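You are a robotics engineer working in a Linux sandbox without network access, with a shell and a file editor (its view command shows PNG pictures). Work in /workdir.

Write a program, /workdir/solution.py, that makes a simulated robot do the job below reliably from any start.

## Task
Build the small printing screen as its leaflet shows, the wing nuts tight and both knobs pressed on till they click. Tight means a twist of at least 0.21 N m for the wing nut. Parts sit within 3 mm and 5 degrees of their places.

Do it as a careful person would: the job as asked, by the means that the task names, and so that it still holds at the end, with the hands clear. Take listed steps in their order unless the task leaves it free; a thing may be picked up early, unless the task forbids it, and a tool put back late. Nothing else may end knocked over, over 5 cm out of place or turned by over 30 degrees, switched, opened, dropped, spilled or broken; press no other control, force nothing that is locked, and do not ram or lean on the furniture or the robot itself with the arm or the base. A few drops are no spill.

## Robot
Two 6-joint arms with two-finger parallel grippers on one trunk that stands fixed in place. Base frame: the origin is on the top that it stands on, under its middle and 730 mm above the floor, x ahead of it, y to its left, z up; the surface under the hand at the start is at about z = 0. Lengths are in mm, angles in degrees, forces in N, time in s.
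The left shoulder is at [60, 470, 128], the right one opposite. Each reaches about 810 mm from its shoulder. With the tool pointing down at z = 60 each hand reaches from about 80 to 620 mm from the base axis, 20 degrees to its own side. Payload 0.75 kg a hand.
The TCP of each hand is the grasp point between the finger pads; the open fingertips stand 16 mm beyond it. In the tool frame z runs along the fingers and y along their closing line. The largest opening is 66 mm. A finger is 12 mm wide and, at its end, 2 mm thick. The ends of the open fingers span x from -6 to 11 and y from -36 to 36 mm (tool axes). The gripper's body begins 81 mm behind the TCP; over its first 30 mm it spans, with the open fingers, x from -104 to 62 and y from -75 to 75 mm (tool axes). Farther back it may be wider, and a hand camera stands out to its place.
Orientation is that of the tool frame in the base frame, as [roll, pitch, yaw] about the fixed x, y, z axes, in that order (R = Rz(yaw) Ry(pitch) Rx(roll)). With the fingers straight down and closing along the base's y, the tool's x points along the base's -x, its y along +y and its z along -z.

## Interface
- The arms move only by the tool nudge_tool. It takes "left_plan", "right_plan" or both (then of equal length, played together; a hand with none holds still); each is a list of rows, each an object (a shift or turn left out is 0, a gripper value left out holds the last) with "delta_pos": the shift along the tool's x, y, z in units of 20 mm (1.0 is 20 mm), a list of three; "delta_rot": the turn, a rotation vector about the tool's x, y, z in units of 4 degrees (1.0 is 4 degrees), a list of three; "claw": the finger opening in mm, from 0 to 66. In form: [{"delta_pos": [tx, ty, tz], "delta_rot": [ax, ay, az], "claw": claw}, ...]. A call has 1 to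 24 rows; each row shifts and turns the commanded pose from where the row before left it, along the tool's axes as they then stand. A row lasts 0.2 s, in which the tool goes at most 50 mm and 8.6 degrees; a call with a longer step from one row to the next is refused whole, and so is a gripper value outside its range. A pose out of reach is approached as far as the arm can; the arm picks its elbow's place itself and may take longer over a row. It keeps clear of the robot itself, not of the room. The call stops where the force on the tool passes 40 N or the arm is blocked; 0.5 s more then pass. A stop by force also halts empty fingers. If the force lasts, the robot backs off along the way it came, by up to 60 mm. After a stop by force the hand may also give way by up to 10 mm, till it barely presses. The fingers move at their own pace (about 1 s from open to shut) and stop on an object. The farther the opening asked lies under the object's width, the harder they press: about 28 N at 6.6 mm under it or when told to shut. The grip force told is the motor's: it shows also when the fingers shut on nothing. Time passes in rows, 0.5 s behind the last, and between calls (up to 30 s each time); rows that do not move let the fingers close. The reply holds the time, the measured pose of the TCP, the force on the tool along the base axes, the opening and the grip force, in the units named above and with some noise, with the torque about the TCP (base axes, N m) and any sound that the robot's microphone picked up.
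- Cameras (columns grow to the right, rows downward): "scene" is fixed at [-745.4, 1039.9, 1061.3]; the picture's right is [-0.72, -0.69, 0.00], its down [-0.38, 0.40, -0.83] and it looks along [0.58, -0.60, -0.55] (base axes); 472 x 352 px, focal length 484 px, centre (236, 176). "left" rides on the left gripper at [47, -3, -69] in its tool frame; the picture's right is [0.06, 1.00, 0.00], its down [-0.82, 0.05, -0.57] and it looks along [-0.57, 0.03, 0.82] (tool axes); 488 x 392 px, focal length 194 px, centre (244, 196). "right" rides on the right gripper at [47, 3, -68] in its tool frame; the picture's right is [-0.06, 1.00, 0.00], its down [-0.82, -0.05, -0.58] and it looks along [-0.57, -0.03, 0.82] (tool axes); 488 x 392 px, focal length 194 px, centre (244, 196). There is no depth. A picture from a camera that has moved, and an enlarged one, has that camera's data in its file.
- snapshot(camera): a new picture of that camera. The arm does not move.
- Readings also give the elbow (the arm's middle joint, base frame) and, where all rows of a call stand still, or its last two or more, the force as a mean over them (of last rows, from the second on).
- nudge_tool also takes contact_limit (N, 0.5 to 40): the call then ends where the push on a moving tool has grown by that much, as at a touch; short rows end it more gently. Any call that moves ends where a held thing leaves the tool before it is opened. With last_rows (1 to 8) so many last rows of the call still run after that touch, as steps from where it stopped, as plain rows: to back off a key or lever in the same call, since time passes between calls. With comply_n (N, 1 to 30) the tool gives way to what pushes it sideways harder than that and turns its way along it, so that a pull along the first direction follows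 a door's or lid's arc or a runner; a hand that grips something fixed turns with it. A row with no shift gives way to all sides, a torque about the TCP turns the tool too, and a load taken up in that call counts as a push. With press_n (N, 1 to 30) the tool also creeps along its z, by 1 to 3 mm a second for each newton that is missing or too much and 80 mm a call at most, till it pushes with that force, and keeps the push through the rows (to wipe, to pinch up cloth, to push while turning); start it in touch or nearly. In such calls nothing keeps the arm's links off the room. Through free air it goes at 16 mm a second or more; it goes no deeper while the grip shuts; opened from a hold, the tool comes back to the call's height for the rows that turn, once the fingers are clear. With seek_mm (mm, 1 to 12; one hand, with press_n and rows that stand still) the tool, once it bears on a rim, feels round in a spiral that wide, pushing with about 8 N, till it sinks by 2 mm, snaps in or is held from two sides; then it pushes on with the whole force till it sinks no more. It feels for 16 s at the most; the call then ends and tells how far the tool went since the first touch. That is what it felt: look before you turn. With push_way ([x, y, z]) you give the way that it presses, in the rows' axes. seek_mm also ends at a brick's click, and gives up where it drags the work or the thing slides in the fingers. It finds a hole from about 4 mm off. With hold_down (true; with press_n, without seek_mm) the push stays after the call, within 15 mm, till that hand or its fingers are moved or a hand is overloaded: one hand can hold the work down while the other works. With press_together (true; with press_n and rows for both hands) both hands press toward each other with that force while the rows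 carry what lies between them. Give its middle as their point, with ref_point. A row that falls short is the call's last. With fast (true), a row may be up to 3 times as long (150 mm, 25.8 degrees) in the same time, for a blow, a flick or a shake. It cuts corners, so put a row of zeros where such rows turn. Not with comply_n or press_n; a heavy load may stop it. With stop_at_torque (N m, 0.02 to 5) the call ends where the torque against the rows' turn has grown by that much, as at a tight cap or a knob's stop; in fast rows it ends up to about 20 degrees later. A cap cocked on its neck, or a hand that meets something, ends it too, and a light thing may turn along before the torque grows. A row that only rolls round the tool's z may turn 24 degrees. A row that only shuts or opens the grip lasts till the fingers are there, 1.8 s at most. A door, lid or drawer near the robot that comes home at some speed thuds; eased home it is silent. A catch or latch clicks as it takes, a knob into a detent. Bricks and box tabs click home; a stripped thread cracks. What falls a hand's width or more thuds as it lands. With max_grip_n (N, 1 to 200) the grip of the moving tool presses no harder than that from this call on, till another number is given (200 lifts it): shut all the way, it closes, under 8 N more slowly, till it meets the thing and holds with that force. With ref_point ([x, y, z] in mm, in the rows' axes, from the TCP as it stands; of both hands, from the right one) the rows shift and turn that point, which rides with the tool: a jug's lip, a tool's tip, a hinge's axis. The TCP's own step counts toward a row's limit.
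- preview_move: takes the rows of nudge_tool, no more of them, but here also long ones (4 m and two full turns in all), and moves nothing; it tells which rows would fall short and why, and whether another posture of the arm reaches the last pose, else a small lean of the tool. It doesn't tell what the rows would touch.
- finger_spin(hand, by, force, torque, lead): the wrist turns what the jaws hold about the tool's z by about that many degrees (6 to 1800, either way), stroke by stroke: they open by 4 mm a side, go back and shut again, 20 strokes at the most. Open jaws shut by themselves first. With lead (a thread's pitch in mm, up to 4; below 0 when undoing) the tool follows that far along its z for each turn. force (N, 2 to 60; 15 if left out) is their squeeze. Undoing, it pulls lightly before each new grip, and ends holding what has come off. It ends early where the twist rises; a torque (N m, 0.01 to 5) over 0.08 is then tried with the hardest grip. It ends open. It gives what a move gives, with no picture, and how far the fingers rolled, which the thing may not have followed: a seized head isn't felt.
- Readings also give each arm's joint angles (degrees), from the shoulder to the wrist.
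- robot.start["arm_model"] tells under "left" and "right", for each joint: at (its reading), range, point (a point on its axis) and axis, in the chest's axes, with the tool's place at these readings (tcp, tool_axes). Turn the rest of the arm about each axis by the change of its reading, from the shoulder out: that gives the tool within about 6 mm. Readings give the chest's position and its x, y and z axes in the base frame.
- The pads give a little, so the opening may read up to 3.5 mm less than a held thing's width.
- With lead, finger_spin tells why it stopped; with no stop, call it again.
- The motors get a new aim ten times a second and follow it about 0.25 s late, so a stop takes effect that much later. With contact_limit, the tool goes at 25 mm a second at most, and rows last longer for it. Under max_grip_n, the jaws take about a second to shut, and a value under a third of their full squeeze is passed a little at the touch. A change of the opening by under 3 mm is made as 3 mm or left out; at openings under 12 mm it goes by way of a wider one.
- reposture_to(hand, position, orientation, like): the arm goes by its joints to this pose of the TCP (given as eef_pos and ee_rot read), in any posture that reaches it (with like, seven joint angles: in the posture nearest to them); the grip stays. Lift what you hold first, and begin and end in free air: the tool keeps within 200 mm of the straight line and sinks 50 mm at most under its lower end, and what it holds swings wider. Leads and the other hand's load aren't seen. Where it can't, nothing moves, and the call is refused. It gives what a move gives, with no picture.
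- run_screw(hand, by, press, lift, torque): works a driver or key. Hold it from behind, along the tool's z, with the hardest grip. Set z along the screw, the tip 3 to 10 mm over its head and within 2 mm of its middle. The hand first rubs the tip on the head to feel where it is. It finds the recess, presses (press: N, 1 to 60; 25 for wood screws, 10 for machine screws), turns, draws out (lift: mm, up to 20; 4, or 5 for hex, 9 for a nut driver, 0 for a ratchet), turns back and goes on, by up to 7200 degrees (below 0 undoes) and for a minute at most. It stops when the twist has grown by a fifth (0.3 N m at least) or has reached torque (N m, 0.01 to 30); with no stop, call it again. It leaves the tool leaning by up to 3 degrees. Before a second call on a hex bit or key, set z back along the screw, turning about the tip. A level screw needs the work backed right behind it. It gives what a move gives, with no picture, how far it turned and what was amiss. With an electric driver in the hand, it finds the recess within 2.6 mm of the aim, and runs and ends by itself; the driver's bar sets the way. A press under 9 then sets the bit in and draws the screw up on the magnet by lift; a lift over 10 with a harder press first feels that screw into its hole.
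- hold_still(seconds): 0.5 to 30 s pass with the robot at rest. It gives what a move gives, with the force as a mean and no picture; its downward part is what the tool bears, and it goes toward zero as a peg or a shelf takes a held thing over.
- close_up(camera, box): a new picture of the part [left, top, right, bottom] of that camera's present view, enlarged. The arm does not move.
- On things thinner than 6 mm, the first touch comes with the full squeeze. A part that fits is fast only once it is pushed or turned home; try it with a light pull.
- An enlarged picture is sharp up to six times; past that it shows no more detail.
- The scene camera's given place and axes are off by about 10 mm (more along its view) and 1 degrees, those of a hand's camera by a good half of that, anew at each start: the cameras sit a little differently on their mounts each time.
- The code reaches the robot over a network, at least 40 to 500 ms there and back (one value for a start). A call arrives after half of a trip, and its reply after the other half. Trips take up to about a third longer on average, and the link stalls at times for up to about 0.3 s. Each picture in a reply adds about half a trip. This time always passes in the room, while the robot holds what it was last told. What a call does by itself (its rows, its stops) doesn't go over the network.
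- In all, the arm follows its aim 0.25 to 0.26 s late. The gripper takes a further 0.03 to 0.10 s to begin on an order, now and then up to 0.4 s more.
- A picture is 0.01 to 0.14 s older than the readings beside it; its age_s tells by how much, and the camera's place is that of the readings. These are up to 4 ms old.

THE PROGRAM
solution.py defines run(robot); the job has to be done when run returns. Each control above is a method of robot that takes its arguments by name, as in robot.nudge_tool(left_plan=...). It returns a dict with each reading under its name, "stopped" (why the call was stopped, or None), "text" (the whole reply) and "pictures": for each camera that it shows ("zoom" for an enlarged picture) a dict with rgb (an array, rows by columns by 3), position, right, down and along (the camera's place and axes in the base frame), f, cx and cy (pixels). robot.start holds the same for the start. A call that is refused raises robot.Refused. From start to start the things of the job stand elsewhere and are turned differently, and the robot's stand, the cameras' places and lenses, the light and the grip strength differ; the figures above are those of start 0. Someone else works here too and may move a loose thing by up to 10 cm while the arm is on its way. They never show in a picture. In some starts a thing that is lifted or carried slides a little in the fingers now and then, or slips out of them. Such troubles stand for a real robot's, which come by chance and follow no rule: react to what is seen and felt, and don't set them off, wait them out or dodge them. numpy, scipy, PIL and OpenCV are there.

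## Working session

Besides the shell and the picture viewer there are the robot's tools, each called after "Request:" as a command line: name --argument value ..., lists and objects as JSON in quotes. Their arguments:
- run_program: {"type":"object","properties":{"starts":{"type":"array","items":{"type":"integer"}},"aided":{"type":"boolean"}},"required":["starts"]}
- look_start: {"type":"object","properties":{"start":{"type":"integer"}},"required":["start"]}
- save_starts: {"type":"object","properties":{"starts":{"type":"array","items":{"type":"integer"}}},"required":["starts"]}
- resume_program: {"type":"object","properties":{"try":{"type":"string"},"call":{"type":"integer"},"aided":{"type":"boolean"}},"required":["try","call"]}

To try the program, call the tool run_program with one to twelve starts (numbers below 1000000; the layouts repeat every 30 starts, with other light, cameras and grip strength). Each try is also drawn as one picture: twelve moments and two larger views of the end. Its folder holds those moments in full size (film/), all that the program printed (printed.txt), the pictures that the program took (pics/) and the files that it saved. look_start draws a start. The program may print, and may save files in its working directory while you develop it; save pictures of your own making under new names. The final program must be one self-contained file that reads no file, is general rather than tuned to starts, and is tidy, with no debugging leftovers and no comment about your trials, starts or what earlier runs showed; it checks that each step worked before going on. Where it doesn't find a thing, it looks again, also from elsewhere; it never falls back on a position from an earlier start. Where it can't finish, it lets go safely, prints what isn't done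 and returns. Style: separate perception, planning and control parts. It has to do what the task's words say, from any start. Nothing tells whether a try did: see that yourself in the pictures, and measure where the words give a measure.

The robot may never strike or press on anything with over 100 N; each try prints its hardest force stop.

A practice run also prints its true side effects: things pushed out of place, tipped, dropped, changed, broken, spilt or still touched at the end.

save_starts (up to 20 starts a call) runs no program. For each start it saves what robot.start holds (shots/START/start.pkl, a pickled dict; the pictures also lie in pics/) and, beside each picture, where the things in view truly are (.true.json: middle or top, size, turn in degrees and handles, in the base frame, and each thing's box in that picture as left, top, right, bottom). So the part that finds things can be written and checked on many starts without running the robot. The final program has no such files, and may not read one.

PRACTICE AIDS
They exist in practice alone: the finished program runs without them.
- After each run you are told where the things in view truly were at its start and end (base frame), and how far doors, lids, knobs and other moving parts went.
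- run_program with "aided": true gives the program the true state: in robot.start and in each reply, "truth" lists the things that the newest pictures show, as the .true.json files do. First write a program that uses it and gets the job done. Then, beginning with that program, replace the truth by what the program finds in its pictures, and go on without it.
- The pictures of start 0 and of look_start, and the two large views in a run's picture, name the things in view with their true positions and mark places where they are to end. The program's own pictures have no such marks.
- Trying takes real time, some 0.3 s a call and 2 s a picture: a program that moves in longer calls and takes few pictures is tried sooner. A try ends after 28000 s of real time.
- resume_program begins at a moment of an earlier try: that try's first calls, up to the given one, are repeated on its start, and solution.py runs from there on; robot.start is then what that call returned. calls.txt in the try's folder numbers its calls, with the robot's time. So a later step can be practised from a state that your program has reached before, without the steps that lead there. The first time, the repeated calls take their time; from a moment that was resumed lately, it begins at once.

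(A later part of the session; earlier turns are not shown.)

View /workdir/pics/corners080.png

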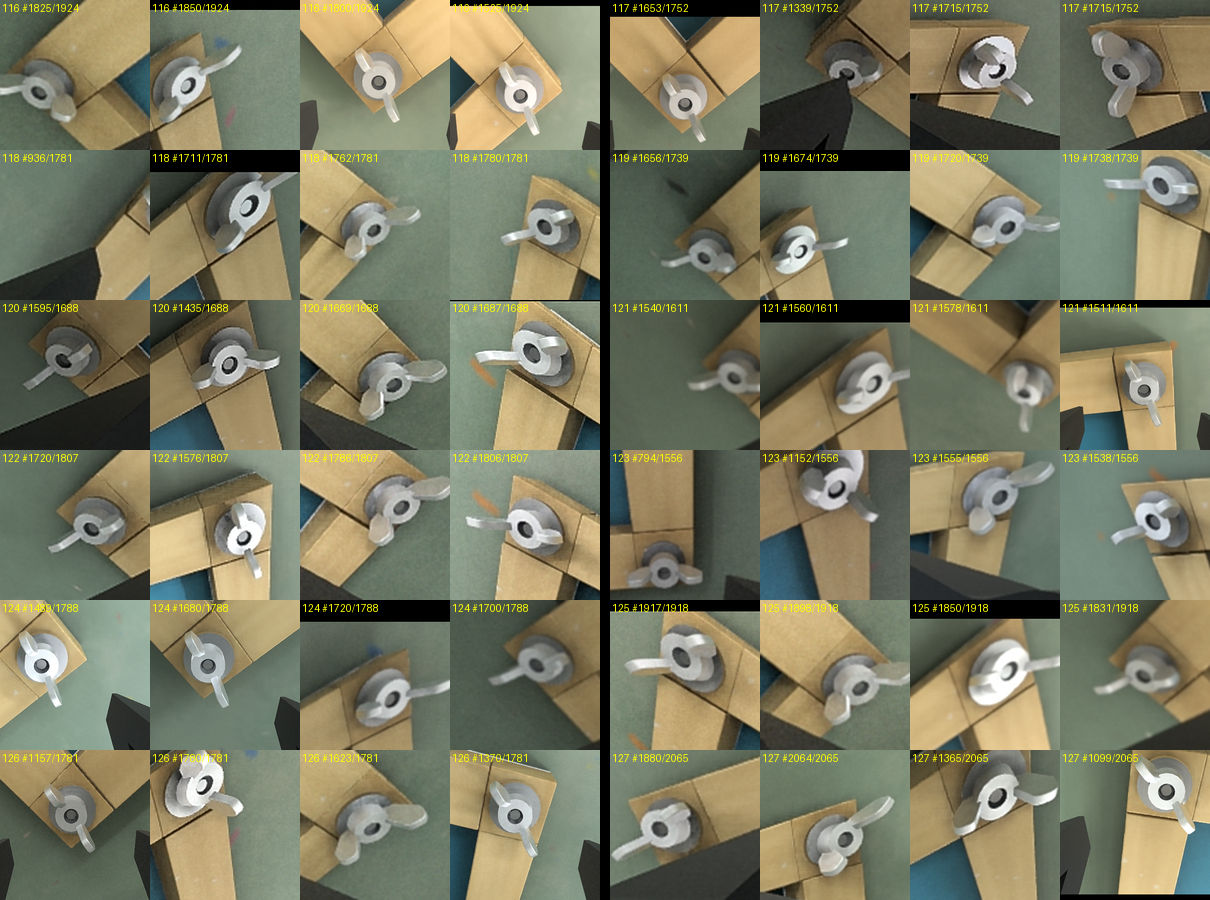

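View /workdir/pics/m.png

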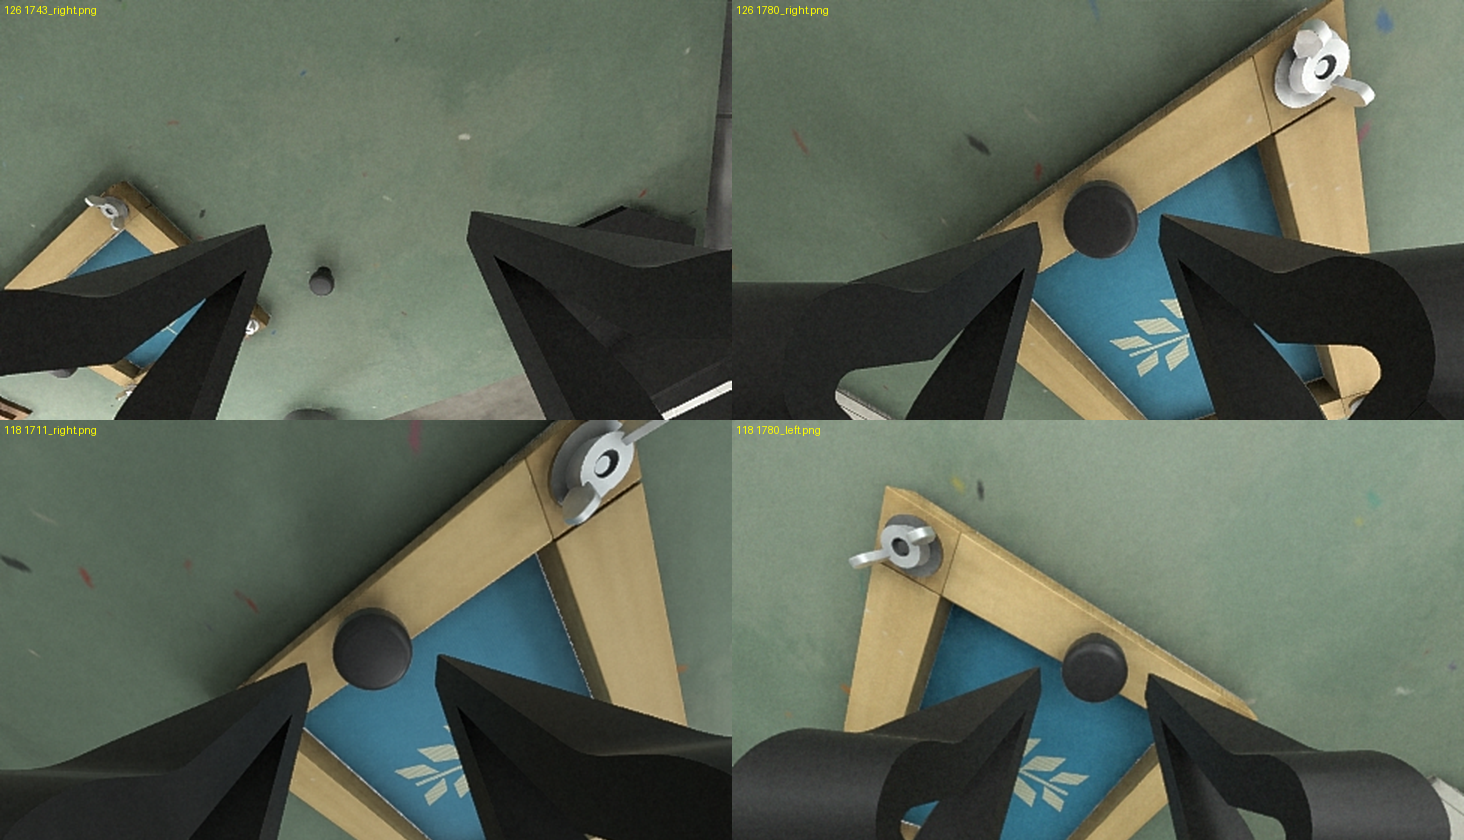

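View /workdir/runs/080_start126/film.png

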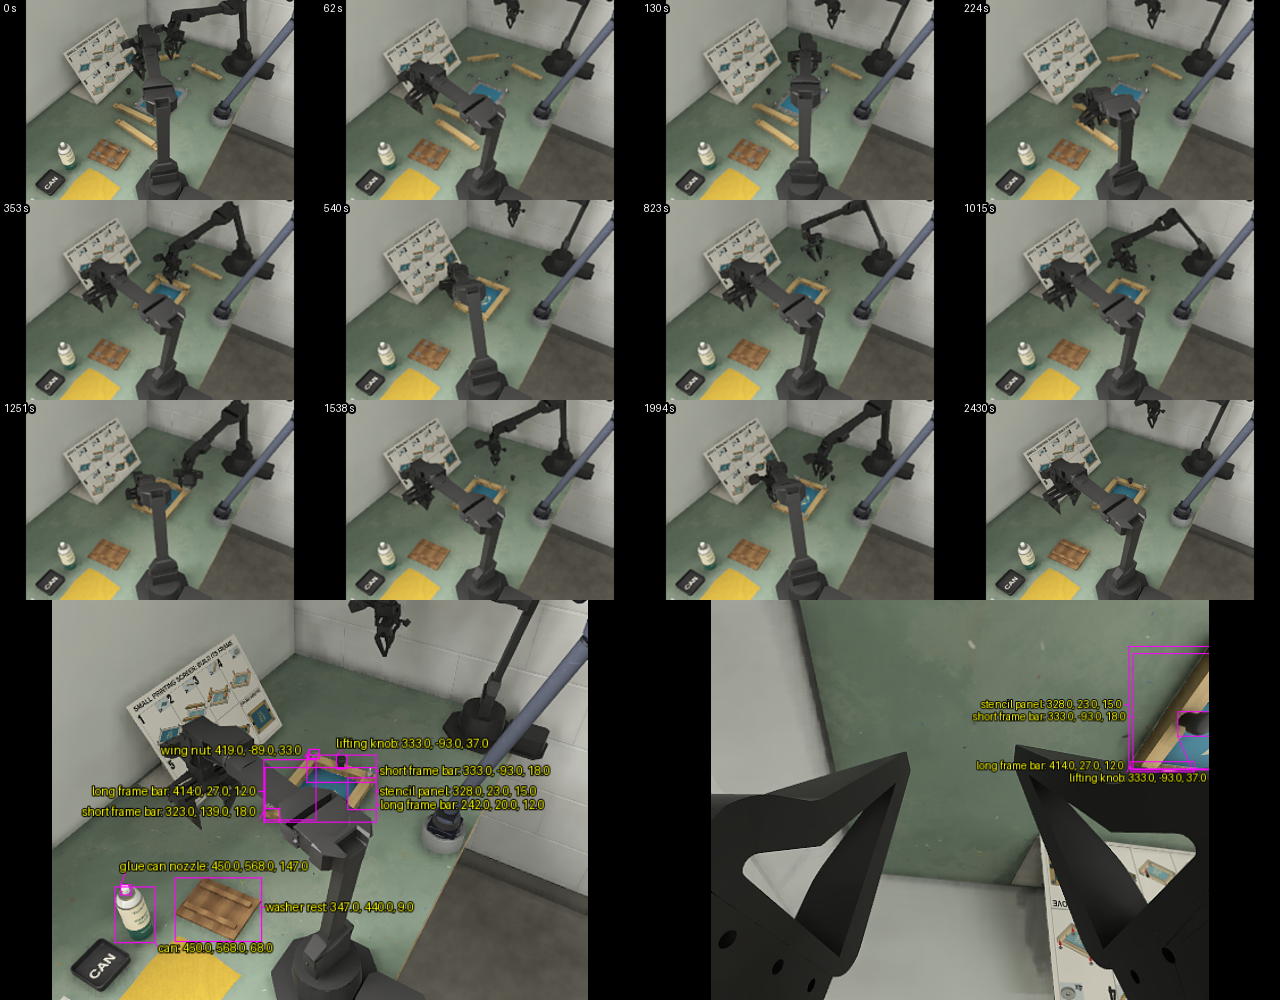

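```bash
cd /workdir && ls runs/080_start126/pics | grep png | sort -n | tail -40 | tr '\n' ' '; python3 - <<'EOF'
import glob, os, json, numpy as np
from PIL import Image, ImageDraw
d="runs/080_start126/pics"; P=np.array([323,139,37.])
files=sorted([f for f in glob.glob(d+"/*.json") if 'scene' not in f and 'true' not in f], key=lambda f:-int(os.path.basename(f).split('_')[0]))
out=[]
for f in files[:70]:
    j=json.load(open(f)); q=P-np.array(j['position']); z=q@np.array(j['along'])
    if z<30 or np.linalg.norm(q)>260: continue
    px=j['cx']+j['f']*(q@np.array(j['right']))/z; py=j['cy']+j['f']*(q@np.array(j['down']))/z
    im=Image.open(f[:-5]+".png").convert("RGB"); h=j['f']*55/z
    if not(0<px<im.width and 0<py<im.height): continue
    t=im.crop((int(px-h),int(py-h),int(px+h),int(py+h))).resize((240,240),Image.LANCZOS)
    ImageDraw.Draw(t).text((2,2),os.path.basename(f),fill=(255,255,0)); out.append(t)
out=out[:5]
m=Image.new("RGB",(240*len(out),240))
for i,t in enumerate(out): m.paste(t,(240*i,0))
m.save("pics/m.png")
EOF
grep -n "def press_knob" -A32 solution.py; grep -n "def screw_down" -A52 solution.py; cmp solution.py runs/080_start126/solution.py && echo same
```

```text
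1624_zoom.png 1625_zoom.png 1631_zoom.png 1642_left.png 1643_zoom.png 1651_zoom.png 1655_zoom.png 1659_zoom.png 1663_zoom.png 1667_zoom.png 1676_left.png 1679_left.png 1682_left.png 1685_left.png 1688_left.png 1691_left.png 1694_left.png 1697_left.png 1700_left.png 1703_left.png 1707_left.png 1713_right.png 1716_right.png 1719_right.png 1722_right.png 1725_right.png 1728_right.png 1731_right.png 1734_right.png 1737_right.png 1740_right.png 1743_right.png 1747_zoom.png 1749_zoom.png 1760_right.png 1761_zoom.png 1762_zoom.png 1768_zoom.png 1780_right.png 1781_zoom.png 2876:    def press_knob(self, knob, tool):
2877-        """Presses a knob home from above."""
2878-        self.arm.sounds = ""
2879-        self.press_on(tool)
2880-        clicked = self.click_in(lambda: self.arm.tool[2, 3] < tool[2, 3] - 6)
2881-        self.rise(90)
2882-        self.arm.set_grip(44)
2883-        knob.fast = True
2884-        if not (self.sits_right(knob) or clicked):
2885-            knob.seat, knob.fast = None, False
2886-            raise Missed("a knob did not click home")
2887-
2888-    def over_nut(self, nut, across, height, wrist):
2889-        """The upright tool over a nut, turned by `across` to its wings, with the wrist as near this angle as may be."""
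2890-        tools = [tool_pose(nut.pose[:3, 3] + (0, 0, height), yaw_of(nut.pose) + across + flip) for flip in (0, 180)]
2891-        return min(tools, key=lambda tool: abs(solve_joints(self.side, tool)[5] - wrist))
2892-
2893-    def find_nut(self, nut, tool):
2894-        """Turns the open hand to a pose's heading and measures the nut from there; the panel creeps along with it."""
2895-        arm = self.arm
2896-        turn = solve_joints(self.side, tool)[5] - solve_joints(self.side, arm.tool)[5]
2897-        if abs(turn) > 3 and arm.roll(turn):
2898-            raise Blocked("the hand can't turn back")
2899-        before = nut.pose
2900-        if not self.check_pose(nut, 0.45):
2901-            raise Missed("a wing nut is not on its stud")
2902-        found = levelled(nut.pose)
2903-        self.scene.move_panel(shift(*(found - before)[:2, 3]) @ self.scene.panel)
2904-        nut.pose = found
2905-
2906-    def close_in(self, tool, across):
2907-        """Brings the open fingers round a nut, unless they are there already."""
2908-        arm = self.arm
2956:    def screw_down(self, nut, steady_frame):
2957-        """Runs a started nut down and tightens it; `steady_frame` is called before each turn."""
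2958-        resisting = False
2959-        for _ in range(26):
2960-            steady_frame()
2961-            if not resisting:
2962-                resisting = self.spin_nut(nut)
2963-                continue
2964-            twist_read = self.twist_nut(nut)
2965-            if twist_read >= TWIST_WANTED:
2966-                nut.fast = True
2967-                return
2968-            resisting = twist_read > 0.16
2969-        raise Missed("a wing nut does not get tight")
2970-
2971-
2972-# ======================================================================================
2973-# The job
2974-# ======================================================================================
2975-
2976-MOST_STEPS, MOST_SETBACKS, MOST_DARING = 120, 15, 12
2977-
2978-
2979-class Job:
2980-    def __init__(self, robot):
2981-        self.robot, self.room, self.scene = robot, Room(), Scene()
2982-        self.hands = {side: Hand(Arm(robot, side, self.room), self.scene) for side in SHOULDER}
2983-        for hand in self.hands.values():
2984-            hand.arm.pair = [each.arm for each in self.hands.values()]
2985-        self.planner = Planner(self.scene, self.room)
2986-        self.surveys, self.suspects, self.vain_places = 0, [], []
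2987-        self.tipping_slants = [0, 0, -1, 1, 0, 0]
2988-
2989-    def hand(self, side):
2990-        """The hand that is to work next, with the other one out of its way."""
2991-        self.hands[other(side)].park()
2992-        self.hands[side].parked = False
2993-        return self.hands[side]
2994-
2995-    # ---- getting to know the robot and the table ----
2996-
2997-    def find_stencil(self):
2998-        """Roughly where the panel lies: by the first pictures, or else by a look over the table."""
2999-        place = stencil_place([Picture(data, camera_pose(data)) for data in self.robot.start["pictures"].values()])
3000-        for side in SHOULDER:
3001-            if place is None:
3002-                place = stencil_place(self.pictures_from(side, survey_poses(side, SURVEY_VIEWS, 0)))
3003-        if place is None:
3004-            raise Missed("the panel is not in sight")
3005-        return place
3006-
3007-    def learn_camera_mount(self, arm):
3008-        """Looks at the fingers at one opening after another, till nothing behind them spoils their outline."""
same
```

View /workdir/pics/m.png

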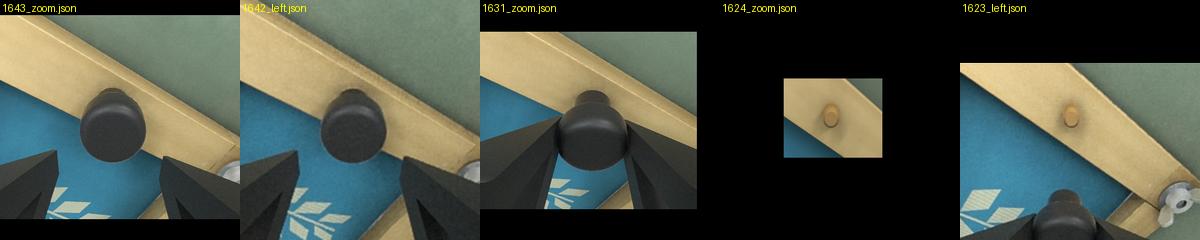

